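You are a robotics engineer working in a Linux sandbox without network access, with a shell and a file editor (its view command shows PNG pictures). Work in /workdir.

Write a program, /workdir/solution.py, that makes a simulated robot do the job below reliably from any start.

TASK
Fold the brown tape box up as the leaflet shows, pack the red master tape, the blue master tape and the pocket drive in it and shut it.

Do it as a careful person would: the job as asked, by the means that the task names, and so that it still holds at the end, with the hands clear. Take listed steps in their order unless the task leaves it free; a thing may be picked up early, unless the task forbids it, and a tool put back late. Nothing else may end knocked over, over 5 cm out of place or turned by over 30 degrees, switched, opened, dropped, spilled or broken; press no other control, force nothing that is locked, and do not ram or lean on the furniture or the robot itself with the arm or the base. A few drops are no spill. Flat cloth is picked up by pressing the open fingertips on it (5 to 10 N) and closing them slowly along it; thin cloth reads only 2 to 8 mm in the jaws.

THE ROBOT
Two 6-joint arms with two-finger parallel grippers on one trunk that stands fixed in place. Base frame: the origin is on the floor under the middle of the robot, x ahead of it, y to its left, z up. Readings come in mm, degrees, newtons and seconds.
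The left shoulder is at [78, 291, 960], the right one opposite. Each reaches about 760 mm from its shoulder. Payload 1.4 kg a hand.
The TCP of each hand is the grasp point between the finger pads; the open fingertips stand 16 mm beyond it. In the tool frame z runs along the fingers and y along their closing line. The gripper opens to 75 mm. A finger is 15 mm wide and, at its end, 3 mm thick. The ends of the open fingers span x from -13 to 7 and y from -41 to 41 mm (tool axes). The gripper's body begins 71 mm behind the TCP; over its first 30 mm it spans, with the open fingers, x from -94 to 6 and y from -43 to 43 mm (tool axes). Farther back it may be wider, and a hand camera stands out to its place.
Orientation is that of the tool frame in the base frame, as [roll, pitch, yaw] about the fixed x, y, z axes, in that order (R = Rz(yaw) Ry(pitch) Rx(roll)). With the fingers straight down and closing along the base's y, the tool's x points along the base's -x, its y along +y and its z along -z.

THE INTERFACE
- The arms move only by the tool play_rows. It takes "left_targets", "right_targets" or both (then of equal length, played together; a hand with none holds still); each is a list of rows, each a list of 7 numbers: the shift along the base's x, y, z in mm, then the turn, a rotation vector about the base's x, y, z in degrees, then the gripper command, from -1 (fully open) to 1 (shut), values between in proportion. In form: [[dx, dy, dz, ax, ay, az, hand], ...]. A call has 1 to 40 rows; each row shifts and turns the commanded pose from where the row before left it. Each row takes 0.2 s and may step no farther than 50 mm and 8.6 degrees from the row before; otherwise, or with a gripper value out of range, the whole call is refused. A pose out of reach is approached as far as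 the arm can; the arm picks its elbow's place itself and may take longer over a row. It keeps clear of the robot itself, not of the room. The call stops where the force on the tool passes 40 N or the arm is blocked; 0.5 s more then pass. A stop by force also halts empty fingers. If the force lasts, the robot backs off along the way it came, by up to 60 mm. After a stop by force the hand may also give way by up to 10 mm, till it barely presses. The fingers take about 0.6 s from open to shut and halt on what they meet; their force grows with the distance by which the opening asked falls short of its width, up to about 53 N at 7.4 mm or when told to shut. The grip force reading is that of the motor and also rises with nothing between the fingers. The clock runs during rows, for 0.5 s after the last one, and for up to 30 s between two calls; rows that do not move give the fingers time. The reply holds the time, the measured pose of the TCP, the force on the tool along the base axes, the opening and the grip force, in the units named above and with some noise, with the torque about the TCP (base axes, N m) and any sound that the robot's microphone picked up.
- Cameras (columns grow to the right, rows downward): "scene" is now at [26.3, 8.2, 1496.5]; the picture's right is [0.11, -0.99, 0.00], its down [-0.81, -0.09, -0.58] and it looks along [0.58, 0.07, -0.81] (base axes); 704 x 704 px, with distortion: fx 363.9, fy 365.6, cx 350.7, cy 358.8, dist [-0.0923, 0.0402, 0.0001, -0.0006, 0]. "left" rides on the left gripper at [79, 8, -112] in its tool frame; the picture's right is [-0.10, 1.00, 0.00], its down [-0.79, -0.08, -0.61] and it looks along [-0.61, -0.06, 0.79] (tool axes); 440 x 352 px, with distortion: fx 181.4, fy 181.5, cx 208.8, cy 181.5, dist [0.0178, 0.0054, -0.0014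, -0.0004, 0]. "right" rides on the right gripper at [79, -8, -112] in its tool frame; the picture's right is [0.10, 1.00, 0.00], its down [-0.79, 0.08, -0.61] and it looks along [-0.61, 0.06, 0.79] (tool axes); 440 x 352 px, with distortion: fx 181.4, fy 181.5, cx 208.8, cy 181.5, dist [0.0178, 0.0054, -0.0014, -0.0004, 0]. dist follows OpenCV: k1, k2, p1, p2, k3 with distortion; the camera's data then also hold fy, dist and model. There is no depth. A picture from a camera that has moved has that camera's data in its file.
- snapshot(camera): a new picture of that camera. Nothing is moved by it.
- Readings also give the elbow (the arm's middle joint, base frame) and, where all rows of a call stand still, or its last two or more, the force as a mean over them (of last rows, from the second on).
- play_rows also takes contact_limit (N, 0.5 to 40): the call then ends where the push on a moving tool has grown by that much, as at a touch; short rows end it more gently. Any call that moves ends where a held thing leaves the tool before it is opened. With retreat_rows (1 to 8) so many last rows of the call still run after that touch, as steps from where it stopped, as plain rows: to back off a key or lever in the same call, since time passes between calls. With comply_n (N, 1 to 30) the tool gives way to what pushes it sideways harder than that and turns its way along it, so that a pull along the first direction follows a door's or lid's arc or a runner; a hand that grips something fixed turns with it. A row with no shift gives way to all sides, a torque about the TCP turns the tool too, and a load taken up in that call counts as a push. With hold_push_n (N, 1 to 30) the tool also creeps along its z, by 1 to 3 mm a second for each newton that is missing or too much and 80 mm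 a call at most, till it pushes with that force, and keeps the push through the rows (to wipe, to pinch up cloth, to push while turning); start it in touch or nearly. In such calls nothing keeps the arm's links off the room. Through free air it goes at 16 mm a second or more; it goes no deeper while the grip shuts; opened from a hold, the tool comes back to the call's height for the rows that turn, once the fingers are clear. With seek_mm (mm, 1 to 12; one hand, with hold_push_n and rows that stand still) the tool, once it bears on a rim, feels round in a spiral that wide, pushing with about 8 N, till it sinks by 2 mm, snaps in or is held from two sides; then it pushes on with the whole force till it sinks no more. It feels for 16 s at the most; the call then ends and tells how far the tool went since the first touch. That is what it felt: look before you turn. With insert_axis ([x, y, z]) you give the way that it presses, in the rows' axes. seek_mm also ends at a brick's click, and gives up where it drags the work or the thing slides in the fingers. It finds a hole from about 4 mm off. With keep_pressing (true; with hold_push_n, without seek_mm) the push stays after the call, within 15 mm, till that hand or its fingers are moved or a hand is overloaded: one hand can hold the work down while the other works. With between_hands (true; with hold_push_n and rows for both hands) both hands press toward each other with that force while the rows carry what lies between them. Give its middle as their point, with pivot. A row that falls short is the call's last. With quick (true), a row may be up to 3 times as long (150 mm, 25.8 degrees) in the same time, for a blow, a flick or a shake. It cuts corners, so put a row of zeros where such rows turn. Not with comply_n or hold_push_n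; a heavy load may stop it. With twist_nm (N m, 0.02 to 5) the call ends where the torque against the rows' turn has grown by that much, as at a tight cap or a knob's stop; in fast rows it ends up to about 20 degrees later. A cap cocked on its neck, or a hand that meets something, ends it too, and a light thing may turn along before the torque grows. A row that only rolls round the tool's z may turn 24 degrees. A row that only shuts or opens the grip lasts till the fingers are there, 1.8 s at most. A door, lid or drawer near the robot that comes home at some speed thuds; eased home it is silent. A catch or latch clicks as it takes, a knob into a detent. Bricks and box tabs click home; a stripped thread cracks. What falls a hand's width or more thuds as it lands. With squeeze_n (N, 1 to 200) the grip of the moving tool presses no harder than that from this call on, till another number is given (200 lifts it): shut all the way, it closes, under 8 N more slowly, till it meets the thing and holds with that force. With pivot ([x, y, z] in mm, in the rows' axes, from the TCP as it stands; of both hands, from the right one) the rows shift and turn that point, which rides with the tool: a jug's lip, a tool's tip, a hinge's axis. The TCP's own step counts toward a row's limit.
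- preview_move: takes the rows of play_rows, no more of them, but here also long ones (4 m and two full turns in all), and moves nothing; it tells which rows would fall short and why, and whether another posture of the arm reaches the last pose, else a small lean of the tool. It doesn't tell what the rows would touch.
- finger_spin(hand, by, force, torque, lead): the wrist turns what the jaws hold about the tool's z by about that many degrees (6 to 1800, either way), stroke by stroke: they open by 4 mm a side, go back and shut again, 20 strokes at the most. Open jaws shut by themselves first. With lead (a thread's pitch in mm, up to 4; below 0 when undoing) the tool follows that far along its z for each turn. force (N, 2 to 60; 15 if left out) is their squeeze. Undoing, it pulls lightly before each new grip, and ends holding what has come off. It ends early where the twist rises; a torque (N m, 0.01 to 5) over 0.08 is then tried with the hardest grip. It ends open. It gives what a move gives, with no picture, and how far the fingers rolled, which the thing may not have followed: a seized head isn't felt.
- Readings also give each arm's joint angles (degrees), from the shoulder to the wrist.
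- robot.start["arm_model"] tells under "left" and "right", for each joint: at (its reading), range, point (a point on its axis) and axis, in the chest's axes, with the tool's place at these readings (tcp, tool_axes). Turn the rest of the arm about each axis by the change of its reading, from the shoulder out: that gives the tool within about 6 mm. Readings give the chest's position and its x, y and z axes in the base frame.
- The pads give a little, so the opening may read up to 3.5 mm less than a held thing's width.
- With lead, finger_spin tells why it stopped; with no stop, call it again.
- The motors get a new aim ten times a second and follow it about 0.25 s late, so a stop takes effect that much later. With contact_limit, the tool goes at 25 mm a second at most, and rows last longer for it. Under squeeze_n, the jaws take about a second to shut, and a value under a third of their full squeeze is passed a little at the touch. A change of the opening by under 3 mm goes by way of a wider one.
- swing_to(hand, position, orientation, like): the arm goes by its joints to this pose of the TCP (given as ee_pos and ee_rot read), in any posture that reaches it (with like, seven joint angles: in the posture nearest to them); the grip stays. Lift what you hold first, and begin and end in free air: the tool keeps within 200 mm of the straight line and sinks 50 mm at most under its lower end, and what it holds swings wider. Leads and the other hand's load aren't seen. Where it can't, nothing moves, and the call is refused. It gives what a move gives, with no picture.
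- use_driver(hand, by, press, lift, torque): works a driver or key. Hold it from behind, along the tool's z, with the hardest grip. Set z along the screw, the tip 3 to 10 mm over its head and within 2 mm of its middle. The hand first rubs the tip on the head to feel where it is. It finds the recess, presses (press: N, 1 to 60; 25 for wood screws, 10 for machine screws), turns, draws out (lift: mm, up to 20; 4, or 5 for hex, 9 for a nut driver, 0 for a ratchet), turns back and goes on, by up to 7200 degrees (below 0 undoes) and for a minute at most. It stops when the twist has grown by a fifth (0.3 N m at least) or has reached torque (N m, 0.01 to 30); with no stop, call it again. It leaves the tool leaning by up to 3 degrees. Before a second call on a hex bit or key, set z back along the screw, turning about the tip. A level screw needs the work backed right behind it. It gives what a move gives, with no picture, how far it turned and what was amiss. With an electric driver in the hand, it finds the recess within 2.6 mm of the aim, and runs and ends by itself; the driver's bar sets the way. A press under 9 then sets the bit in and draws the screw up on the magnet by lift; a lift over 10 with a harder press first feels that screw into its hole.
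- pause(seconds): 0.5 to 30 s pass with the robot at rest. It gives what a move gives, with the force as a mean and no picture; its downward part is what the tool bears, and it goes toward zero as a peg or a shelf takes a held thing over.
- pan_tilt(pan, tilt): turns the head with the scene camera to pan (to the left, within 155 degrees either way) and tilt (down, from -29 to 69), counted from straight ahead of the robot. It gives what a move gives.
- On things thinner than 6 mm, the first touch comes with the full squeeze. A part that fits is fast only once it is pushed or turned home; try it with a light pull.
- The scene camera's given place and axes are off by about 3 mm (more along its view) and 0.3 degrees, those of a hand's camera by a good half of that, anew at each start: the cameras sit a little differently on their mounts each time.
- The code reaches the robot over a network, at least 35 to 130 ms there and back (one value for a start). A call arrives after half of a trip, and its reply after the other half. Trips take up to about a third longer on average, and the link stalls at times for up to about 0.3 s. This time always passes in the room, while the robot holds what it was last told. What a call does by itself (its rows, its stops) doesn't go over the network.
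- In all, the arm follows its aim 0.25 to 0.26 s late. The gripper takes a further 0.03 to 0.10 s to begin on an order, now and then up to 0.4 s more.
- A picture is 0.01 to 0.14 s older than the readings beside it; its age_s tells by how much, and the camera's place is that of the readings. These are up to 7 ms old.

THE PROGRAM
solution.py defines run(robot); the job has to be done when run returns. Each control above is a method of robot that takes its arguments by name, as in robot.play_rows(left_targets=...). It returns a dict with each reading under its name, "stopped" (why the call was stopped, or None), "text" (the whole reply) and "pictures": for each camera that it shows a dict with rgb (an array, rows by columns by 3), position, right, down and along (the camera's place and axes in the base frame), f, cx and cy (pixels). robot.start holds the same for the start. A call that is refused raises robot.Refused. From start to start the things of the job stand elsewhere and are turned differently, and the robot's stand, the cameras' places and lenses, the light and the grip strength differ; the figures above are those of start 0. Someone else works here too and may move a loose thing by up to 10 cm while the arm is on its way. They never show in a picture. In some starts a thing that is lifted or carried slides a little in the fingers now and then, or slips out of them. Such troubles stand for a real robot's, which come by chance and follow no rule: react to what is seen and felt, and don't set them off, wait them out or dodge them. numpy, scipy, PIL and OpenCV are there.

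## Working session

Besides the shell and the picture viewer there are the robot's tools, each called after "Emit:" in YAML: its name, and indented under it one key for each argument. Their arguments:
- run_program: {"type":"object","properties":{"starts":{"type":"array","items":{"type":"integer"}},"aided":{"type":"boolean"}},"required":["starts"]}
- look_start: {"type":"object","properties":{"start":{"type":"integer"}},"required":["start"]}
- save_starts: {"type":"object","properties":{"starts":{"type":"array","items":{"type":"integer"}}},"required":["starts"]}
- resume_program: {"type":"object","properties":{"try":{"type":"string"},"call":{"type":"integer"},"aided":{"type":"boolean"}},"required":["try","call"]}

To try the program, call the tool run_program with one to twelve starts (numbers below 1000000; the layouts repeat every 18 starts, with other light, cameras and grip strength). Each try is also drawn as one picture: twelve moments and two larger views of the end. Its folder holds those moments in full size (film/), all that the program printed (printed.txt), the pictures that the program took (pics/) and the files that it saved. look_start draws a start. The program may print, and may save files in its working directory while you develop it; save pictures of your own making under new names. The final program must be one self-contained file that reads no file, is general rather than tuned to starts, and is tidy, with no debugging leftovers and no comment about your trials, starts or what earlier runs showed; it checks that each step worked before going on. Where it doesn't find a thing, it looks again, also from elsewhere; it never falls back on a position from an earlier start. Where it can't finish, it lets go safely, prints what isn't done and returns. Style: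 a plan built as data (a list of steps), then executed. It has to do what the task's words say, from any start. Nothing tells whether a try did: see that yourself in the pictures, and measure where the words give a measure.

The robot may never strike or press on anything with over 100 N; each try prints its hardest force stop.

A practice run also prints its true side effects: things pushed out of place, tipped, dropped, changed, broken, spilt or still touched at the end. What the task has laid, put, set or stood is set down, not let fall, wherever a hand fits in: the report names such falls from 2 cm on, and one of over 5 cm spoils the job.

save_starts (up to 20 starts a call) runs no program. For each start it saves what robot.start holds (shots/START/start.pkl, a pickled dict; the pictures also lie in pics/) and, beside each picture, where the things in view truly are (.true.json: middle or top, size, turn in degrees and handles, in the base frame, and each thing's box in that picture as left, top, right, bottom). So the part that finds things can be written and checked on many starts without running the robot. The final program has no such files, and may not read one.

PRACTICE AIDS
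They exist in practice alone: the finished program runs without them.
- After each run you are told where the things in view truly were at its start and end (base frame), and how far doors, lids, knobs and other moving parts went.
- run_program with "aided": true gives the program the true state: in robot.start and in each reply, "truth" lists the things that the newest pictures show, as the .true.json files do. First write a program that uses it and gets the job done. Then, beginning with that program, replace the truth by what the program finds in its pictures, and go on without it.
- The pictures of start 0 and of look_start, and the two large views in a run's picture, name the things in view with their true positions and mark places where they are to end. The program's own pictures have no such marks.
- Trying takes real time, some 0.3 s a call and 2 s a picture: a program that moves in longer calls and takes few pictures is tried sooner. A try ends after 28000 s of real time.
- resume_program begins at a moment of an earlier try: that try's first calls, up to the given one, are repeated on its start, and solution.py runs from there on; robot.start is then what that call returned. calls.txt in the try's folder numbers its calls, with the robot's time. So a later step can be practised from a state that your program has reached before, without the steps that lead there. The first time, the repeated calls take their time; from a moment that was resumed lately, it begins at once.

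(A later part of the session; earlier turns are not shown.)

```bash
cd /workdir && cat src/p5_job.py src/p6_fold.py
```

```text
# ---------------------------------------------------------------- what is known of the scene

class Job:
    """The robot, and where the box and the things are."""

    def __init__(self, robot):
        self.rig = Rig(robot)
        self.eyes = Eyes(self.rig)
        self.items, self.packed, self.desk_edge = {}, [], None
        self.misled = {name: [] for name in ITEMS}

    @property
    def box(self):
        return self.eyes.box

    def overview(self, guesses=({},)):
        """Finds the box with the head's camera, the hands out of the way."""
        self.rig.park(*HANDS)
        for amount in (0.3, 1.0):
            view = self.eyes.take("scene")
            self.eyes.doubt(amount, "scene")
            found = self.eyes.locate(view, guesses)
            check(self, view, found, guesses, 'overview')  # DEV
            if found:
                return view
        raise Trouble("the box is not to be seen")

    def find_items(self):
        """Finds the things that are not yet packed."""
        names = [name for name in ITEMS if name not in self.packed]
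        view = self.overview()
        for name, (score, pose) in self.eyes.items(view, names, self.items, self.misled).items():
            self.items[name] = pose
            check_item(self, view, name, score, self.items[name])  # DEV
            if score < 0.3:
                raise Trouble("the %s is not to be seen" % name)

    def look(self, camera, guesses=({},)):
        """Brings the box's pose and the arm's errors up to date with a camera's picture."""
        view = self.eyes.take(camera)
        for amount in (0.2, 1.0):
            self.eyes.doubt(amount, camera)
            found = self.eyes.fit(view, guesses)
            check(self, view, found, guesses)  # DEV
            if found:
                return
        raise Trouble("the box is not where it was")

    def approach(self, hand, aim, guesses=({},), height=75.0, cameras=None):
        """Takes a hand to the goal that aim gives, and looks, until the box is seen where it was taken to be."""
        for _ in range(3):
            goal = aim()
            self.rig.travel(height, **{hand: goal})
            for camera in cameras or [hand]:
                self.look(camera, guesses)
            if np.linalg.norm(aim().place - goal.place) < 15:
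                return
        raise Trouble("the box does not keep still")

    def station(self, purpose):
        """The pose of the box at which the hands reach what they have to, with the box well on the desk."""
        edge = self.desk_edge
        near = max(310, edge + 16)
        return vec(*{"far side": (max(395, edge + 60), 140, 18),
                     "near side": (near + 80, 130, 22),
                     "walls": (max(402, edge + 60), 128, 12 if edge < 175 else 6 if edge < 275 else 0),
                     "far wing": (max(388, edge + 80), 20, 8),
                     "near wing": (near + 138, 5, 12),
                     "flap": (max(410, edge + 90), 10, 4),
                     "packing": (max(400, edge + 70), 15, 0)}[purpose])


def survey(job):
    """Finds the desk, the box and the things, and learns the arms' errors from the hands' views of the blank."""
    job.desk_edge = job.eyes.desk_edge(job.overview())
    say('desk', job.desk_edge)  # DEV
    for height, spin in ((140, 0), (100, 80)):
        job.rig.travel(**{hand: Goal(vec(340, y, TABLE + height), rz(-side_of(hand) * spin) @ DOWN, OPEN)
                          for hand, y in (("left", 230), ("right", -70))})
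        for hand in HANDS:
            job.look(hand)
    job.find_items()


# ---------------------------------------------------------------- pressing and sliding

def press_down(goal, force):
    """Sinks gently from above a goal and builds up a push."""
    return [goal.but(place=goal.place + 12 * Z, pace=16.0), goal.but(pace=6.0), goal.but(force=-force * Z, rows=4)]


def lift_off(rig, hand, height=30.0):
    goal = rig.goal[hand].eased()
    rig.go(hand, goal, goal.but(place=goal.place + 8 * Z, rows=1), goal.but(place=goal.place + height * Z, rows=1, pace=25.0))


def slide(rig, hand, goal, shift, push, grip):
    """Presses the fingertips on a flat thing and drags it along; grip is the share of the push that friction takes."""
    pulling = goal.but(force=push * (grip * unit(shift) - Z), rows=2)
    end = pulling.but(place=goal.place + shift, pace=9.0)
    rig.go(hand, *press_down(goal, push), pulling, end, end.but(rows=2))
    tell(JOB, hand, 'slid', Frame(vec(0, 0, TABLE), np.eye(3)))  # DEV
    rig.go(hand, end.but(place=vec(*rig.where(hand)[:2], goal.place[2]), force=-push * Z, rows=2))
    lift_off(rig, hand)


def fingertips_on(rig, hand, spot, elbow):
    """The shut fingertips on a spot, the hand leaning as far as it has to in order to reach it."""
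    outward = atan2d(*(spot - shoulder(hand))[1::-1])
    leaning = [Goal(spot, rz(outward) @ ry(-lean) @ rz(-90 * side_of(hand)) @ DOWN, 0) for lean in range(0, 51, 5)]
    return next((goal for goal in leaning if rig.reaches(hand, goal, elbow)), leaning[-1])


def hold_down(job, hand, y, push, lean):
    """Presses the shut fingertips on the box, the hand leaning away from the other one."""
    goal = lambda height: Goal(job.box.at(0, y, height), job.box.axes @ rx(-side_of(hand) * lean) @ DOWN, 0)
    job.approach(hand, lambda: goal(70))
    job.rig.go(hand, *press_down(goal(1), push))


def bring_box(job, pose, good=lambda: False):
    """Slides the box toward a pose until it is there or otherwise lies well."""
    for _ in range(7):
        if good() or np.all(np.abs(job.eyes.pose - pose) < (9, 14, 3.5)):
            return
        if not shift_box(job, pose):
            drag_box(job, pose)
        job.overview()
        say('  moved', REC.angles())  # DEV
    raise Trouble("the box would not slide into place")


def shift_box(job, pose):
    """Takes the box by a standing wall and slides it to a pose; says whether there was a wall within reach."""
    rig, eyes = job.rig, job.eyes

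    def way(grip):
        _, x, y, spin = grip
        start = eyes.pose
        count = int(max(2, np.linalg.norm(pose[:2] - start[:2]) / 40, abs(pose[2] - start[2]) / 6))
        return [Goal(frame.at(x, y, 30), frame.axes @ rz(spin) @ DOWN, 0, pace=16.0)
                for frame in map(on_table, np.linspace(start, pose, count + 1))]
    grips = [(hand, 0, -94, 0) for hand in HANDS[::-1] if eyes.angle("inner wall") > 75]
    grips += [(hand, side * 92, y, spin) for side, name in ((1, "far side"), (-1, "near side")) if eyes.angle(name) > 70
              for hand in HANDS for y in (30, 0, 55, -40) for spin in (-90, 90)]
    grip = next((grip for grip in grips if all(rig.reaches(grip[0], goal, 8) and goal.place[0] > 255 for goal in way(grip))), None)
    if grip is None:
        return False
    hand, over = grip[0], lambda goal: goal.but(place=goal.place + 45 * Z, opening=40)
    job.approach(hand, lambda: over(way(grip)[0]))
    path = way(grip)
    rig.go(hand, over(path[0]), path[0].but(opening=40), path[0], path[0].but(rows=3), *path[1:], path[-1].but(rows=2))
    rig.go(hand, path[-1].but(opening=40, rows=2), over(path[-1]))
    eyes.moved(pose, 8.0)
    return True


def drag_box(job, pose):
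    """Presses on the base and drags the box some way toward a pose."""
    goal = lambda height: fingertips_on(job.rig, "left", job.box.at(0, 55, height), 25)
    job.approach("left", lambda: goal(70))
    shift = on_table(pose).at(0, 55) - job.box.at(0, 55)
    slide(job.rig, "left", goal(1), shift * min(1.0, 130 / np.linalg.norm(shift)), 7.0, 0.55)
    job.eyes.moved(spread=30.0)


# ---------------------------------------------------------------- folding panels up

PUSH, SEAT, STEEP = 20.0, 13.0, 52.0
PINCHES = {"far side": ((91.5, 10, 0), 51.5, -90), "near side": ((-91.5, -10, 180), 51.5, -90),
           "far wing": ((86.5, 255, 0), 43.5, -90), "near wing": ((-86.5, 255, 180), 43.5, -90),
           "flap": ((-20, 331, 90), 40.0, 0)}


class Pinch:
    """Folds a panel with one hand: one fingertip presses the card inside the crease, the other takes the panel's edge."""

    def __init__(self, job, crease):
        self.job, self.rig, self.hand, self.crease = job, job.rig, "left", crease
        self.spot, self.span, self.spin = PINCHES[crease]

    def goal(self, inset, tilt, width, order, push=0.0, inward=0.0, outer=0.0, height=0.0, box=None, **timing):
        """The inner fingertip stands inset from the crease; the hand leans inward by tilt."""
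        box = box or self.job.box
        frame, upright = box.child(*self.spot), box.axes @ rz(self.spin) @ DOWN
        out, along = frame.axes[:, 0], frame.axes[:, 1]
        tips = [fingertip(side * np.sign(upright[:, 1] @ out), width) for side in (-1, 1)]
        return Goal(frame.at(-inset, 0, height), turn(-tilt * along) @ upright, order, tips[0],
                    [(tips[0], -push * Z - inward * out), (tips[1], -outer * Z)], **timing)

    def lookout(self, angle):
        """From where the hand's camera tells best how steep the panel stands."""
        return self.goal(15 if angle < STEEP else 60, 0, OPEN, OPEN, height=72)

    def lean(self, box):
        """How far the hand can lean in a stroke with the box at a place; 0 if it cannot work there."""
        can = lambda inset, tilt, width, push: self.rig.exerts(self.hand, self.goal(inset, tilt, width, width, push, box=box))
        if not all(can(inset, -3, OPEN, push) for inset in (19, 50) for push in (0, PUSH)):
            return 0.0
        return next((tilt for tilt in np.arange(53, 26, -2.0) if can(21, tilt, 50, 12) and can(50, min(tilt, 35), 30, PUSH + 2)), 0.0)

    def station(self):
        """The pose of the box for this panel, far enough from the robot's body to leave some room for slipping."""
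        poses = [self.job.station(self.crease) + shift * X for shift in range(0, 61, 4)]
        return next((pose for pose in poses if self.lean(on_table(pose - 14 * X))), poses[0])

    def well_placed(self, station):
        box = self.job.box
        on_desk = box.child(*self.spot).origin[0] > self.job.desk_edge + 4
        return on_desk and self.lean(box) >= max(27, self.lean(on_table(station)) - 6)

    def width_for(self, inset, bend, tilt):
        """The opening at which the outer finger holds the panel at an angle, by its edge or, farther on, by its face."""
        if bend <= 90 + tilt:
            return self.span * cosd(bend - tilt) + inset * cosd(tilt) + 1.5 * sind(bend - 2 * tilt)
        return (inset * sind(bend) + 1.5 * cosd(bend) + 1.5) / sind(bend - tilt)

    def stroke(self, angle, final, press):
        """Bends a panel on from the angle at which it stands; gives the angles at which it may stand afterwards."""
        inset = min(22 + angle / 2, self.span + 1, OPEN - 6 - self.span * cosd(angle) - 6 * np.clip((angle - 15) / 30, 0, 1))
        seat, tilt = self.goal(inset, -3, OPEN, OPEN), self.lean(self.job.box)
        self.rig.aim(self.hand, seat.but(place=seat.place + 72 * Z), seat.but(place=seat.place + 28 * Z, pace=16.0),
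                     seat.but(place=seat.place + 14 * Z, pace=7.0), squeeze=200)
        self.rig.go(self.hand, seat.but(pace=5.0), self.goal(inset, -3, OPEN, OPEN, SEAT, outer=4.0 * (angle < 8), rows=3))
        self.seated = (self.job.box.child(*self.spot).local(self.rig.where(self.hand, seat.point)) + inset * X).round().astype(int)  # DEV
        if angle < STEEP:
            outcomes = self.lift(angle, inset, tilt)
        else:
            tilt = min(tilt, 35.0)
            outcomes = self.press_over(angle, inset, tilt, final, press)
        self.leave(inset, tilt)
        return outcomes

    def lift(self, angle, inset, tilt):
        """Squeezes a low panel's edge lightly and raises it by leaning the hand; the jaws follow it as it comes up."""
        rig, hand, way = self.rig, self.hand, []
        order = max(6.0, self.width_for(inset, 148, tilt))
        shut = self.goal(inset, -3, inset + self.span * cosd(angle), order, SEAT, 1, 3.0 * (angle < 8))
        rig.goal[hand] = rig.goal[hand].but(opening=order)
        rig.go(hand, shut.but(rows=3), shut.but(rows=1), squeeze=11)
        w0 = rig.width(hand)  # DEV
        for lean in np.linspace(-3, tilt, 2 + int(tilt / 8)):
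            bend = lean + np.degrees(np.arcsin(min(0.96, sind(angle) + inset / self.span * sind(lean))))
            way.append(self.goal(inset, lean, self.width_for(inset, bend, lean), order, np.interp(lean, (10, 40), (18, 12)), 1, pace=6.8))
        rig.go(hand, way[0].but(rows=2), *way[1:], way[-1].but(rows=3), squeeze=12 if angle < 10 else 10)
        held = rig.width(hand) > order + 6
        if held or angle > 20:
            rig.go(hand, way[-1].but(rows=10))
        rig.goal[hand] = self.goal(inset, tilt, rig.width(hand), rig.width(hand), 10)
        say('  lift from %.0f tilt %.0f: w %.0f>%.0f' % (angle, tilt, w0, rig.width(hand)), self.seated, REC.angles())  # DEV
        if rig.width(hand) > order + 6:
            bend = tilt + max(10, np.degrees(np.arccos(min(1, (rig.width(hand) + 4) / self.span))))
            return 0.6 * (bend - 13) + vec(0, -8, 8)
        return vec(angle + 4, angle + 14, 72) if angle > 15 else vec(angle + 4, angle + 14)

    def press_over(self, angle, inset, tilt, final, press):
        """Pushes a steep panel over to final degrees with the outer finger, which may then press it on down by itself."""
        rig, hand, way = self.rig, self.hand, []
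        for bend in np.r_[np.linspace(angle + 10, 75 + tilt, 5), np.linspace(90 + tilt, final, 4)]:
            lean = np.clip(bend - 65, 0, tilt)
            width = min(OPEN, self.width_for(inset, bend, lean))
            way.append(self.goal(inset, lean, width, width - 1, PUSH - 2, 4, pace=7.0))
        for bend, lean in ((146, 20), (154, 10), (160, 2))[:3 * bool(press)]:
            x, z = (0.65 * self.span * vec(cosd(bend), sind(bend)) - width * vec(cosd(lean), sind(lean))) + (0, 3)
            way.append(self.goal(-x, lean, width, width, 0, 0.25 * press, press, z, pace=7.0, rows=3))
        rig.go(hand, *way)
        rig.go(hand, way[-1].but(rows=22))
        say('  over from %.0f w %.0f/%.0f' % (angle, rig.width(hand), way[-1].opening), rig.force(hand).round(), REC.angles())  # DEV
        return vec(max(angle, 82), angle, 95)

    def leave(self, inset, tilt):
        """Opens the jaws as the hand comes upright, so that the panel springs back freely."""
        self.rig.go(self.hand, self.goal(inset, tilt / 2, OPEN, OPEN, 6.0, rows=6, pace=11.0),
                    self.goal(inset, 0, OPEN, OPEN, rows=2, pace=14.0), self.goal(inset, -3, OPEN, OPEN, height=9),
                    self.goal(inset, -3, OPEN, OPEN, height=72), squeeze=200)


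def fold_panel(job, crease, target, final, press):
    """Bends a panel over, stroke by stroke and in the end to final degrees, until it stays at an angle when let go."""
    pinch, eyes = Pinch(job, crease), job.eyes
    station, outcomes, full_strokes = pinch.station(), [max(0.0, eyes.angle(crease))], 0
    for _ in range(24):
        bring_box(job, station, lambda: pinch.well_placed(station))
        job.approach(pinch.hand, lambda: pinch.lookout(outcomes[0]), [{crease: angle} for angle in outcomes], cameras=("scene", pinch.hand))
        angle = max(0.0, eyes.angle(crease))
        if angle >= target - 3 * max(0, full_strokes - 1):
            return
        outcomes = [angle]
        if pinch.lean(job.box):
            try:
                outcomes = pinch.stroke(angle, final + 3 * min(2, full_strokes), press)
                full_strokes += angle >= STEEP
            except Stopped as error:
                say('  stopped', str(error)[20:70], REC.angles())  # DEV
                outcomes = np.arange(angle, 90, 12.0)
            eyes.moved()
    raise Trouble("the %s does not stay up" % crease)


def fold_ears(job):
    bring_box(job, job.station("walls"))
    hold_down(job, "right", -190, 12, 42)
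    for end, which, target in ((1, "back", 164), (-1, "front", 152)):
        for side, where in ((1, "far"), (-1, "near")):
            fold_ear(job, "%s %s ear" % (where, which), side, end, target)
    lift_off(job.rig, "right", 50)


def fold_ear(job, crease, side, end, target):
    """Grips an ear and turns it round its crease; side and end are the signs of its x and y."""
    rig, hand = job.rig, "left"
    sense, arm = side * end, 46.0 if side > 0 or end > 0 else 34.0

    def goal(angle, opening, height=28.0):
        place = vec(side * 92, end * 93.5, height) + rz(sense * angle) @ Y * end * arm
        return Goal(job.box.at(*place), job.box.axes @ rz(sense * (angle - 90)) @ DOWN, opening, pace=16.0)
    start, rest = job.eyes.angle(crease) - 4, 0.63 * (target - 15)
    if start > 60:
        return
    first = next((angle for angle in np.arange(start, 90, 3.0) if rig.reaches(hand, goal(angle, 0))), None)
    if first is None:
        raise Trouble("the %s is out of reach" % crease)
    wide = min(OPEN, 36 + first - start)
    job.approach(hand, lambda: goal(first, wide, 72))
    rig.go(hand, goal(first, wide, 72), goal(first, wide))
    rig.go(hand, goal(first, 0).but(rows=3), *[goal(angle, 0) for angle in np.linspace(first, target, 15)], goal(target, 0).but(rows=14))
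    say('  ear %.0f' % first, rig.width(hand), REC.angles())  # DEV
    rig.go(hand, *[goal(angle, 0) for angle in np.linspace(target, rest + 4, 5)[1:]], goal(rest, 26).but(rows=2), goal(rest, 26, 72).but(pace=25.0))
    job.eyes.folded(crease, rest, 5.0)
    job.eyes.moved(spread=2.0)


# ---------------------------------------------------------------- the front wall

FLEX = 0.3      # mm that a fingertip gives way for each newton, unseen by the readings


def follow(job, hand, goals, gain=0.15, most=8.0, sideways=1.0):
    """Goes through goals one call at a time and adds force where the hand lags behind."""
    rig, extra = job.rig, np.zeros(3)
    for goal in goals:
        for _ in range(3):
            rig.go(hand, goal.but(force=goal.force + extra))
            lag = (goal.place + FLEX * (goal.force + extra) - rig.where(hand, goal.point)) * vec(sideways, sideways, 1)
            tell(job, hand, 'f%s' % (job.box.axes.T @ extra)[1:].round())  # DEV
            extra = np.clip(extra + gain * lag, -most, most)
            if np.linalg.norm(lag) < 7:
                break


FRONT_LOCKED = {"front wall": 90, "wall top": 90, "inner wall": 90, "near front ear": 90, "far front ear": 90}
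FRONT_SPRUNG = {"front wall": 50, "wall top": 30, "inner wall": 48}


def fold_front(job):
    """Stands the front wall up and rolls the inner wall down over the ears until its tabs lock."""
    rig, eyes = job.rig, job.eyes
    if eyes.angle("front wall") > 75:
        return
    bring_box(job, job.station("walls"))
    flat = eyes.angle("front wall") < 20
    if flat:
        raise_front(job)
    hold_square(job)
    try:
        (stand_front if flat else catch_front)(job)
        roll_front(job)
        press_front(job)
        rig.go("left", rig.goal["left"].but(opening=OPEN, rows=2), squeeze=200)
        lift_off(rig, "left", 70)
    finally:
        eyes.moved()
        job.overview([FRONT_LOCKED, FRONT_SPRUNG])
    if eyes.angle("front wall") < 75:
        raise Trouble("the inner wall did not lock")


def hold_square(job):
    """One left fingertip holds the base down while the other finger holds the near side upright, as a stop for the front wall."""
    def goal(height, width, push=0.0, **timing):
        axes = job.box.axes @ rx(-18) @ rz(-90) @ DOWN
        inner = fingertip(np.sign(axes[:, 1] @ job.box.axes[:, 0]), width)
        return Goal(job.box.at(-35, 45, height), axes, width, inner, [(inner, -push * Z)], **timing)
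    job.approach("left", lambda: goal(72, OPEN))
    job.rig.go("left", goal(72, OPEN), goal(12, OPEN, pace=16.0), goal(1, OPEN, pace=6.0), goal(1, OPEN, 20, rows=4))
    job.rig.go("left", goal(1, 58, 20, rows=4).but(opening=46), goal(1, 58, 20, rows=3).but(opening=46), squeeze=8)
    tell(job, 'left', 'square')  # DEV


def raise_front(job):
    """The left hand lifts the box by an ear so that the right one gets under the inner wall."""
    rig = job.rig
    grip = lambda height, opening, roll=0: Goal(job.box.at(-64, -95.5, height), job.box.axes @ ry(roll) @ DOWN, opening)
    under = lambda y, z: Goal(job.box.at(-10, y, z), job.box.axes @ rx(52) @ DOWN, 0, pace=16.0)
    job.approach("right", lambda: under(-222, 60))
    job.approach("left", lambda: grip(72, 36))
    rig.move(left=[grip(28, 36), grip(28, 0).but(rows=3), grip(58, 0, 9).but(pace=10.0)], right=[under(-222, 9)])
    tell(job, 'left', 'lifted')  # DEV
    rig.go("right", under(-188, 12).but(pace=9.0))
    tell(job, 'right', 'under')  # DEV
    rig.go("left", grip(44, 0, 5).but(pace=8.0), grip(44, 30, 5).but(rows=2), grip(84, 30))
    job.eyes.folded("front wall", 4, 5.0)
    job.eyes.moved()


def pushing_front(job, wall, direction, lean, width, force, lever=40.0, slant=0.0):
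    """The inner fingertip on the inner wall, which points along direction, with the front wall at the angle wall."""
    along = lambda angle: vec(0, -cosd(angle), sind(angle))
    point = fingertip(1, width + 3)
    place = vec(-10, -97, 1.5) + 51 * along(wall) + 2.5 * along(wall + min(90, 1.5 * (direction - wall))) + lever * along(direction)
    return Goal(job.box.at(*(place - 3 * along(direction + 90))), job.box.axes @ rx(lean) @ DOWN, width, point,
                [(point, force * job.box.axes @ along(direction + 90 + slant))], pace=12.0)


def stand_front(job):
    """Raises the front wall, with the inner wall, from beneath."""
    job.rig.go("right", *[pushing_front(job, angle, angle, lean, width, 3, 38) for angle, lean, width in
                          ((8, 52, 0), (20, 52, 0), (32, 48, 0), (44, 42, 0), (56, 35, 10), (68, 35, 30), (80, 35, 50), (92, 35, 62))])
    tell(job, 'right', 'up')  # DEV
    follow(job, "right", [pushing_front(job, 90, 115, 30, 62, 6.5, 36), pushing_front(job, 90, 135, 24, 60, 7.5, 32, 10)], sideways=0.5)


def catch_front(job):
    """Pushes a front wall that has sprung back upright again."""
    wall = job.eyes.angle("front wall")
    direction = wall + job.eyes.angle("wall top") + job.eyes.angle("inner wall")
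    first = pushing_front(job, wall, direction - 25, 30, 62, 0, 36)
    job.approach("right", lambda: first.but(place=first.place + 30 * Z), height=100.0)
    job.rig.go("right", first)
    follow(job, "right", [pushing_front(job, wall + (90 - wall) * share, direction + (150 - direction) * share, 30 - 10 * share, 62, 6.5, 36)
                          for share in (0.0, 0.35, 0.7, 1.0)], sideways=0.5)


def roll_front(job):
    """Presses the inner wall over and down, then shuts the jaws on both walls and rocks them until the tabs drop into their slots."""
    rig, box = job.rig, job.box
    follow(job, "right", [pushing_front(job, 90, direction, lean, width, 8, lever, slant) for direction, lean, width, lever, slant in
                          ((155, 18, 56, 30, 20), (172, 12, 54, 29, 8), (188, 9, 52, 32, -8))], sideways=0.5)

    def closing(width, height, push, lean):
        outer, inner = fingertip(-1, width), fingertip(1, width)
        return Goal(box.at(-10, -99, height), box.axes @ rx(lean) @ DOWN, width, outer, [(inner, -push * Z), (outer, 2 * box.axes @ Y)], pace=8.0)
    follow(job, "right", [closing(*stage) for stage in ((44, 38, 8, 8), (35, 24, 8, 5), (28, 14, 5, 2), (20, 10, 3, 0))], sideways=0.0)
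    shut, clicks = closing(9, 10, 0, 0).but(opening=0), rig.clicks
    for _ in range(4):
        rig.go("right", shut.but(rows=3), shut.but(rows=5), squeeze=200)
        tell(job, 'right', 'shut')  # DEV
        if rig.clicks > clicks:
            break
        for lean in (-6, -12, 6):
            rig.go("right", closing(9, 10, 0, lean).but(opening=0, force=-8 * Z, rows=4), squeeze=24)
    rig.go("right", shut.but(rows=3), squeeze=10)
    loose = shut.eased().about(TIP).but(opening=26)
    rig.go("right", loose, loose.but(place=loose.place + 70 * Z, pace=25.0, rows=1), squeeze=200)
    tell(job, 'right', 'off')  # DEV


def press_front(job):
    """Presses the inner wall home with the flank of the shut fingers."""
    goal = lambda height: Goal(job.box.at(-10, -81, height), job.box.axes @ rx(48) @ DOWN, 0)
    job.rig.go("right", goal(80), goal(58).but(pace=10.0), goal(48).but(pace=5.0), goal(48).but(force=job.box.axes @ vec(0, -4, -24), rows=5))
    tell(job, 'right', 'top')  # DEV
    lift_off(job.rig, "right", 35)
```

```bash
cd /workdir && cat src/p7_items.py src/p8_lid.py src/p9_plan.py src/zz_dev.py; dev/mk.sh 'OVERRIDE=2;ATTEMPTS=2'; python3 dev/dry.py 0 17 | tail -30
```

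```text
# ---------------------------------------------------------------- the things to pack

GRIP_HEIGHT = 6.0
SPARE_SPOTS = [vec(x, y) for x in range(300, 470, 20) for y in range(-230, -500, -20)]


def grasp_of(job, name):
    """The grasp of a thing from above that the right hand can take, if any."""
    x, y, yaw = job.items[name]
    grasps = [Goal(vec(x, y, TABLE + GRIP_HEIGHT), rz(wrap(yaw, 180) + spin) @ DOWN, OPEN) for spin in (0, -180, 180)]
    return next((goal for goal in grasps if x > 265 and job.rig.reaches("right", goal, 8)), None)


def spare_spot(job, name):
    """A free place on the desk, well within the right hand's reach."""
    others = [pose[:2] for other, pose in job.items.items() if other != name and other not in job.packed]

    def merit(spot):
        room = min([np.linalg.norm(spot - other) for other in others] + [125, 50 + gap_to_box(job, spot)])
        return room - 0.08 * np.linalg.norm(spot - job.items[name][:2])
    return max((spot for spot in SPARE_SPOTS if spot[0] > job.desk_edge + 65), key=merit)


def gap_to_box(job, spot):
    """How far a spot lies outside the flat blank's bounds."""
    x, y, _ = job.box.local(vec(*spot[:2], TABLE))
    return np.hypot(max(abs(x) - 143, 0), max(-208 - y, y - 371, 0))


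def in_the_way(job, name):
    x, y, _ = job.items[name]
    return gap_to_box(job, (x, y)) < 62 or not grasp_of(job, name) or (y > -175 and abs(x - job.station("walls")[0]) < 215)


def sight(job, name, goal):
    """Hovers over a thing and looks; says whether it lies where it was taken to be."""
    job.rig.travel(right=goal.but(place=vec(*goal.place[:2], TABLE + 75)))
    view, expected = job.eyes.take("right"), job.items[name]
    score, pose = job.eyes.refine(view, name, expected, 32.0)
    check_item(job, view, name, score, pose)  # DEV
    if score < 0.33:
        job.misled[name].append(expected)
        job.find_items()
        return False
    job.items[name] = pose
    return np.linalg.norm(pose[:2] - expected[:2]) < 20


def drag_item(job, name):
    """Presses a fingertip on a thing that is too far or too near to be grasped and draws it toward a free place."""
    def touch():
        spot = vec(*job.items[name][:2], TABLE + THICK)
        return Goal(spot, ry(12) @ DOWN, 0) if spot[0] < 300 else fingertips_on(job.rig, "right", spot, 15)
    if sight(job, name, touch().but(opening=OPEN)):
        shift = vec(*(spare_spot(job, name) - job.items[name][:2]), 0)
        start = touch().but(place=touch().place - 8 * unit(shift))
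        job.rig.go("right", start.but(place=start.place + 35 * Z, rows=3))
        slide(job.rig, "right", start, shift * min(1.0, 150 / np.linalg.norm(shift)), 15.0, 0.45)
        job.find_items()
        say('  dragged', name, job.items[name].round())  # DEV


def pick_up(job, name):
    """Grasps a thing and lifts it a little; says whether that was done."""
    rig, grasp = job.rig, grasp_of(job, name)
    if grasp is None:
        drag_item(job, name)
        return False
    grasp = sight(job, name, grasp) and grasp_of(job, name)
    if not grasp:
        return False
    rig.aim("right", grasp.but(place=grasp.place + 36 * Z), grasp.but(place=grasp.place + 20 * Z, pace=8.0))
    rig.go("right", grasp.but(pace=8.0), grasp.but(rows=1))
    shut = grasp.but(opening=0)
    rig.go("right", shut, shut.but(rows=4))
    tell(job, 'right', 'grasp')  # DEV
    if abs(rig.width("right") - ITEMS[name][1] + 1) > 5:
        rig.go("right", grasp.but(rows=3), grasp.but(place=grasp.place + 40 * Z))
        job.find_items()
        return False
    rig.carrying = True
    rig.go("right", shut.but(place=grasp.place + 24 * Z, pace=10.0))
    return True


def set_down(job, name, goal):
    rig, loose = job.rig, goal.but(opening=ITEMS[name][1] + 7)
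    rig.go("right", goal.but(place=goal.place + 10 * Z, pace=14.0), goal.but(pace=6.0), goal.but(force=-1.0 * Z, rows=2))
    tell(job, 'right', 'put')  # DEV
    rig.carrying = False
    rig.go("right", loose.but(rows=3), loose.but(place=goal.place + 66 * Z, pace=14.0))


def clear_desk(job):
    """Puts the things that lie on the blank, or where it will be worked on, aside."""
    for _ in range(12):
        names = [name for name in ITEMS if in_the_way(job, name)]
        if not names:
            return
        name = min(names, key=lambda name: job.items[name][0])
        if pick_up(job, name):
            goal = Goal(vec(*spare_spot(job, name), TABLE + GRIP_HEIGHT), DOWN, 0)
            job.rig.travel(30.0, right=goal.but(place=goal.place + 24 * Z))
            set_down(job, name, goal)
            job.find_items()
    raise Trouble("the things could not be put aside")


def pack(job, name, x, y, spin):
    """Lays a thing at its place in the box."""
    bring_box(job, job.station("packing"))
    job.find_items()
    if not any(pick_up(job, name) for _ in range(8)):
        raise Trouble("the %s could not be picked up" % name)
    put = lambda height: Goal(job.box.at(x, y, height), job.box.axes @ rz(spin) @ DOWN, 0)
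    job.approach("right", lambda: put(74), height=74.0)
    job.rig.go("right", put(74))
    set_down(job, name, put(CARD + GRIP_HEIGHT))
    job.packed.append(name)
    job.eyes.moved(spread=2.0)


# ---------------------------------------------------------------- the lid

def shut_lid(job):
    rig = job.rig
    bring_box(job, job.station("packing"))
    clamp = lambda height, opening: Goal(job.box.at(0, -94, height), job.box.axes @ DOWN, opening, pace=16.0)
    job.approach("right", lambda: clamp(75, 30))
    rig.go("right", clamp(75, 30), clamp(32, 30), clamp(32, 0).but(rows=3), clamp(32, 0).but(force=-6 * Z, rows=3), squeeze=16)
    tell(job, 'right', 'clamp')  # DEV

    def by_flap(angle, opening, height=18.0):
        return Goal(job.box.at(*(vec(-20, 96, 1.5) + rx(angle) @ vec(0, 232, height))), job.box.axes @ rx(0.85 * angle + 8) @ DOWN, opening, pace=20.0)
    job.approach("left", lambda: by_flap(0, 34, 65))
    box = job.box
    rig.go("left", by_flap(0, 34), by_flap(0, 0).but(rows=3), *[by_flap(angle, 0) for angle in (10, 20, 30, 42, 55)], by_flap(55, 0).but(rows=12))
    tell(job, 'left', 'flap up')  # DEV
    rig.go("left", *[by_flap(angle, 0) for angle in (42, 30, 20)], by_flap(20, 34).but(rows=2), by_flap(20, 34, 65))
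    tell(job, 'left', 'flap off')  # DEV

    def pushing(hinge, lever, angle, lean, force, gap=0.0):
        along, normal = vec(0, cosd(angle), sind(angle)), vec(0, -sind(angle), cosd(angle))
        return Goal(box.at(*(vec(-10, *hinge) + lever * along - (4 + gap) * normal)), box.axes @ rx(-lean) @ DOWN, 0, TIP,
                    [(TIP, force * box.axes @ normal)], pace=20.0)
    low, top = (96, 1.5), (96, 52.5)
    rig.go("left", pushing(low, 275, 32, 30, 0), pushing(low, 270, 7, 60, 0), pushing(low, 205, 8, 60, 0))
    tell(job, 'left', 'under')  # DEV
    rig.go("left", *[pushing(low, 205, angle, lean, 1) for angle, lean in ((20, 60), (35, 60), (50, 55), (65, 50), (80, 45), (92, 40))])
    tell(job, 'left', 'up')  # DEV
    rig.go("left", *[pushing(top, 155, angle, lean, 1.5) for angle, lean in ((105, 35), (118, 30))])
    tell(job, 'left', '118')  # DEV
    rig.go("right", clamp(32, 30).but(rows=3), clamp(66, 30), Goal(box.at(0, -190, 80), box.axes @ rx(30) @ DOWN, 0), squeeze=200)
    for angle in (135, 150, 160, 167, 171, 175, 180):
        rig.go("left", pushing(top, 155, angle, (180 - angle) / 2, 1.5))
        tell(job, 'left', 'down')  # DEV
        if angle in (160, 171): keep(job, job.eyes.take('right'), tag='lid')  # DEV
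    for force in (6, 12, 20):
        rig.go("left", pushing(top, 155, 180, 0, force).but(rows=8))
        tell(job, 'left', 'press')  # DEV
    keep(job, job.eyes.take('right'), tag='lid')  # DEV
    lift_off(rig, "left", 60)
    tell(job, 'left', 'off')  # DEV
    keep(job, job.eyes.take('right'), tag='lid')  # DEV
    for crease in ("back wall", "lid"):
        job.eyes.folded(crease, 90, 2.0)
    job.overview()


# ---------------------------------------------------------------- the plan

PLAN = [
    ("find the box and the things", survey),
    ("put the things aside", clear_desk),
    ("fold up the far side", fold_panel, "far side", 83, 136, 20),
    ("fold up the near side", fold_panel, "near side", 81, 136, 20),
    ("fold in the ears", fold_ears),
    ("roll and lock the front wall", fold_front),
    ("fold up the far wing", fold_panel, "far wing", 85, 158, 0),
    ("fold up the near wing", fold_panel, "near wing", 85, 158, 0),
    ("fold up the flap", fold_panel, "flap", 98, 138, 15),
    ("pack the pocket drive", pack, "pocket drive", 0, 49, 0),
    ("pack the red tape", pack, "red tape", 36, -28, 90),
    ("pack the blue tape", pack, "blue tape", -36, -28, 90),
    ("shut the lid", shut_lid),
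]
ATTEMPTS = 3


def attempt(job, action, arguments):
    """Does one step; after a trouble it clears the hands, looks anew and tries again. Gives the last trouble, if any."""
    trouble = None
    for _ in range(ATTEMPTS):
        try:
            if trouble:
                job.rig.back_off()
                job.overview()
            action(job, *arguments)
            return None
        except (Trouble, job.rig.robot.Refused) as error:
            trouble = error
            print("trouble:", error)
            say('TROUBLE', str(error)[:150], REC.angles())  # DEV
    return trouble


def run(robot):
    job = Job(robot)
    globals()['JOB'] = job  # DEV
    for index, (title, action, *arguments) in enumerate(PLAN):
        say('=====', title, 't=%.0f' % job.rig.reading['time'], REC.angles())  # DEV
        trouble = attempt(job, action, arguments)
        if trouble and GO_ON: continue  # DEV
        if trouble:
            job.rig.back_off()
            print("Not done: %s (%s)." % ("; ".join(step[0] for step in PLAN[index:]), trouble))
            return
    print("The box is folded, packed and shut.")


# ================================================================ DEV
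import pickle, time, os, glob, traceback
np.set_printoptions(suppress=True, precision=1, linewidth=220)
CAL={'left':vec(0.04,0.14,0.42,2.73,0.65,1.93,0.03,0.23,0.31,22.4,.6,2.7),'right':vec(-0.15,-0.11,-0.79,1.62,0.16,1.13,0.03,0.25,0.72,8.9,.4,2.1)}
NAMES={'right side':'far side','left side':'near side','right front ear':'far front ear','left front ear':'near front ear','right back ear':'far back ear','left back ear':'near back ear','right lid wing':'far wing','left lid wing':'near wing','lid flap':'flap'}
SHORT={'far side':'fS','near side':'nS','far front ear':'fFE','near front ear':'nFE','far back ear':'fBE','near back ear':'nBE','far wing':'fW','near wing':'nW','flap':'fl','front wall':'FW','wall top':'WT','inner wall':'IW','back wall':'BW','lid':'lid'}
class Rec:
    def __init__(s,r,n0=0):
        s._r=r; s.start=r.start; s.Refused=r.Refused; s.n0=n0; s.log=[('start',{},{k:v for k,v in r.start.items() if k!='pictures'})]; s.f=open('log.txt','w'); s.truth={}; s.told={}; s.views=[]; s.items=[]; s.fresh=set(); s.see(r.start)
    def see(s,o):
        T=o.get('truth') or []
        if T: s.fresh=set(); s.items=[t for t in T if 'box' not in t['name']] or s.items
        for t in T:
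            n=t['name'].replace('brown tape box','').strip(); n=NAMES.get(n,n); s.truth[n]=t; s.fresh.add(n)
    def __getattr__(s,n):
        def f(**k):
            t0=time.time(); o=getattr(s._r,n)(**k); o['wall']=time.time()-t0; s.log.append((n,k,{a:b for a,b in o.items() if a!='pictures'})); s.see(o); return o
        return f
    def n(s): return s.n0+len(s.log)-1
    def p(s,*a): print('#%d'%s.n(),*a,file=s.f,flush=True)
    def save(s): s.p('wall %.0f'%sum(l[2].get('wall',0) for l in s.log),'sim',max(l[2].get('time') or 0 for l in s.log)); pickle.dump(s.log,open('log.pkl','wb')); DRY or [pickle.dump(s.views[i:i+20],open('views%02d.pkl'%(i//20),'wb')) for i in range(0,len(s.views),20)]
    def angles(s):
        b=s.truth.get('')
        if not b or 'centre' not in b: return ''
        
        t='box(%d,%d,%d)%d/%d '%(*b['centre'][:2],b['centre'][2]-751,b['yaw'],b['tilt']);old,s.lastbox=s.__dict__.get('lastbox'),t
        return (t if t!=old else '')+' '.join('%s=%.0f'%(SHORT[k],t['now']) for k,t in s.truth.items() if k in SHORT and k in s.fresh and s.news(k,t))
    def news(s,k,t):
        if abs(t.get('now',0)-s.told.get(k,0))<1.5: return False
        s.told[k]=t.get('now',0);return True
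REC=None
try: RUN=int(os.path.basename(os.getcwd())[:3]);START=int(os.getcwd().split('start')[-1])
except ValueError: RUN=START=0
def say(*a): REC.p(*a)
def tell(job,hand,tag='',frame=None):
    rig=job.rig;f=frame or job.box;g=rig.goal[hand]
    say(tag,hand[0],'want',f.local(g.place).round().astype(int),'is',f.local(rig.where(hand,g.point)).round().astype(int),'F',(f.axes.T@rig.force(hand)).round().astype(int),'w%.0f'%rig.width(hand),REC.angles(),[l[:60] for l in rig.reading['text'].split('\n') if not l.startswith(('left','right','time','chest','head','stop'))] or '')
AIMS=False;DRY=False;GO_ON=False;OVERRIDE=False;STOP=99
def keep(job,view,**k):
    if not DRY: REC.views.append(dict(n=REC.n(),cam=view.camera,pic=view.picture,joints=view.joints,openings=view.openings,laden=view.laden,state=job.eyes.state.copy(),cov=job.eyes.covariance.astype('f'),truth={n:t['now'] if 'now' in t else (t.get('centre'),t.get('yaw')) for n,t in REC.truth.items()},items=REC.items,**k))
def check(job,view,found,guesses,tag=''):
    tag=tag or next(iter(guesses[0]),'');E=job.eyes;keep(job,view,found=found,tag=tag,guesses=guesses,prior=job.eyes.before);b=REC.truth.get('');L=getattr(E,'last',((0,0),0,0));txt=''
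    if b:
        d=E.pose-vec(*b['centre'][:2],b['yaw']);bad={n:t['now'] for n,t in REC.truth.items() if n in SHORT and 'now' in t and n in REC.fresh and abs(E.angle(n)-t['now'])>(3 if n==tag else 9)}
        txt='d%s '%d+' '.join('%s:%.0f/%.0f'%(SHORT[n],E.angle(n),a) for n,a in bad.items())
        if OVERRIDE:
            for n,a in bad.items():
                if abs(E.angle(n)-a)>6 and (n!=tag or OVERRIDE>1): E.folded(n,a,2.)
            if OVERRIDE>1 and np.abs(d).max()>22: E.state[:3]-=d
    if (tag in CREASES and view.camera!='scene' and (not b or tag in bad)) or not found or (b and (set(bad)-{tag} or np.abs(d).max()>9)) or min(L[0])<.6: say('look',view.camera[0],'' if found else 'FAILED',tag,'%.0f'%E.angle(tag) if tag in CREASES else '','%.2f %.2f s%.0f n%d'%(*L[0],L[1],L[2]),txt)
def check_item(job,view,name,score,pose):
    keep(job,view,item=name,score=score,pose=pose);T=[t for t in REC.items if ('drive' in t['name'])==('drive' in name)];e=''
    if T: t=min(T,key=lambda t:np.hypot(*(pose[:2]-t['centre'][:2])));e=np.r_[pose[:2]-t['centre'][:2],wrap(pose[2]-t['yaw'],180)]
    if view.camera!='scene' or score<.48 or (T and np.abs(e).max()>11): say('item',view.camera[0],name,'%.2f'%score,pose.round(),e)
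def safe(f):
    def g(*a,**k):
        try: f(*a,**k)
        except Exception: say('HOOK',traceback.format_exc()[-200:])
    return g
check,check_item,tell=safe(check),safe(check_item),safe(tell)
real_run=run
def run(robot):
    global REC
    REC=Rec(robot);del PLAN[STOP:]
    try: real_run(REC)
    except Exception: say('Traceback '+traceback.format_exc()[-900:])
    finally: say('END',REC.angles());REC.save()
_doubt=Eyes.doubt
def doubt(self,*a): _doubt(self,*a);self.before=(self.state.copy(),self.covariance.astype('f'))
Eyes.doubt=doubt
0  898 drag drag drag dragbox fS:53 nS:45 fW:53 nW:43 fl:53 put put put {'shut_lid:l': [3, 0]}
17  865 drag drag dragbox fS:53 nS:29 fW:53 nW:31 fl:53 put put put {'roll_front:r': [3, 0], 'set_down:r': [5, 0], 'shut_lid:l': [5, 0]}
```

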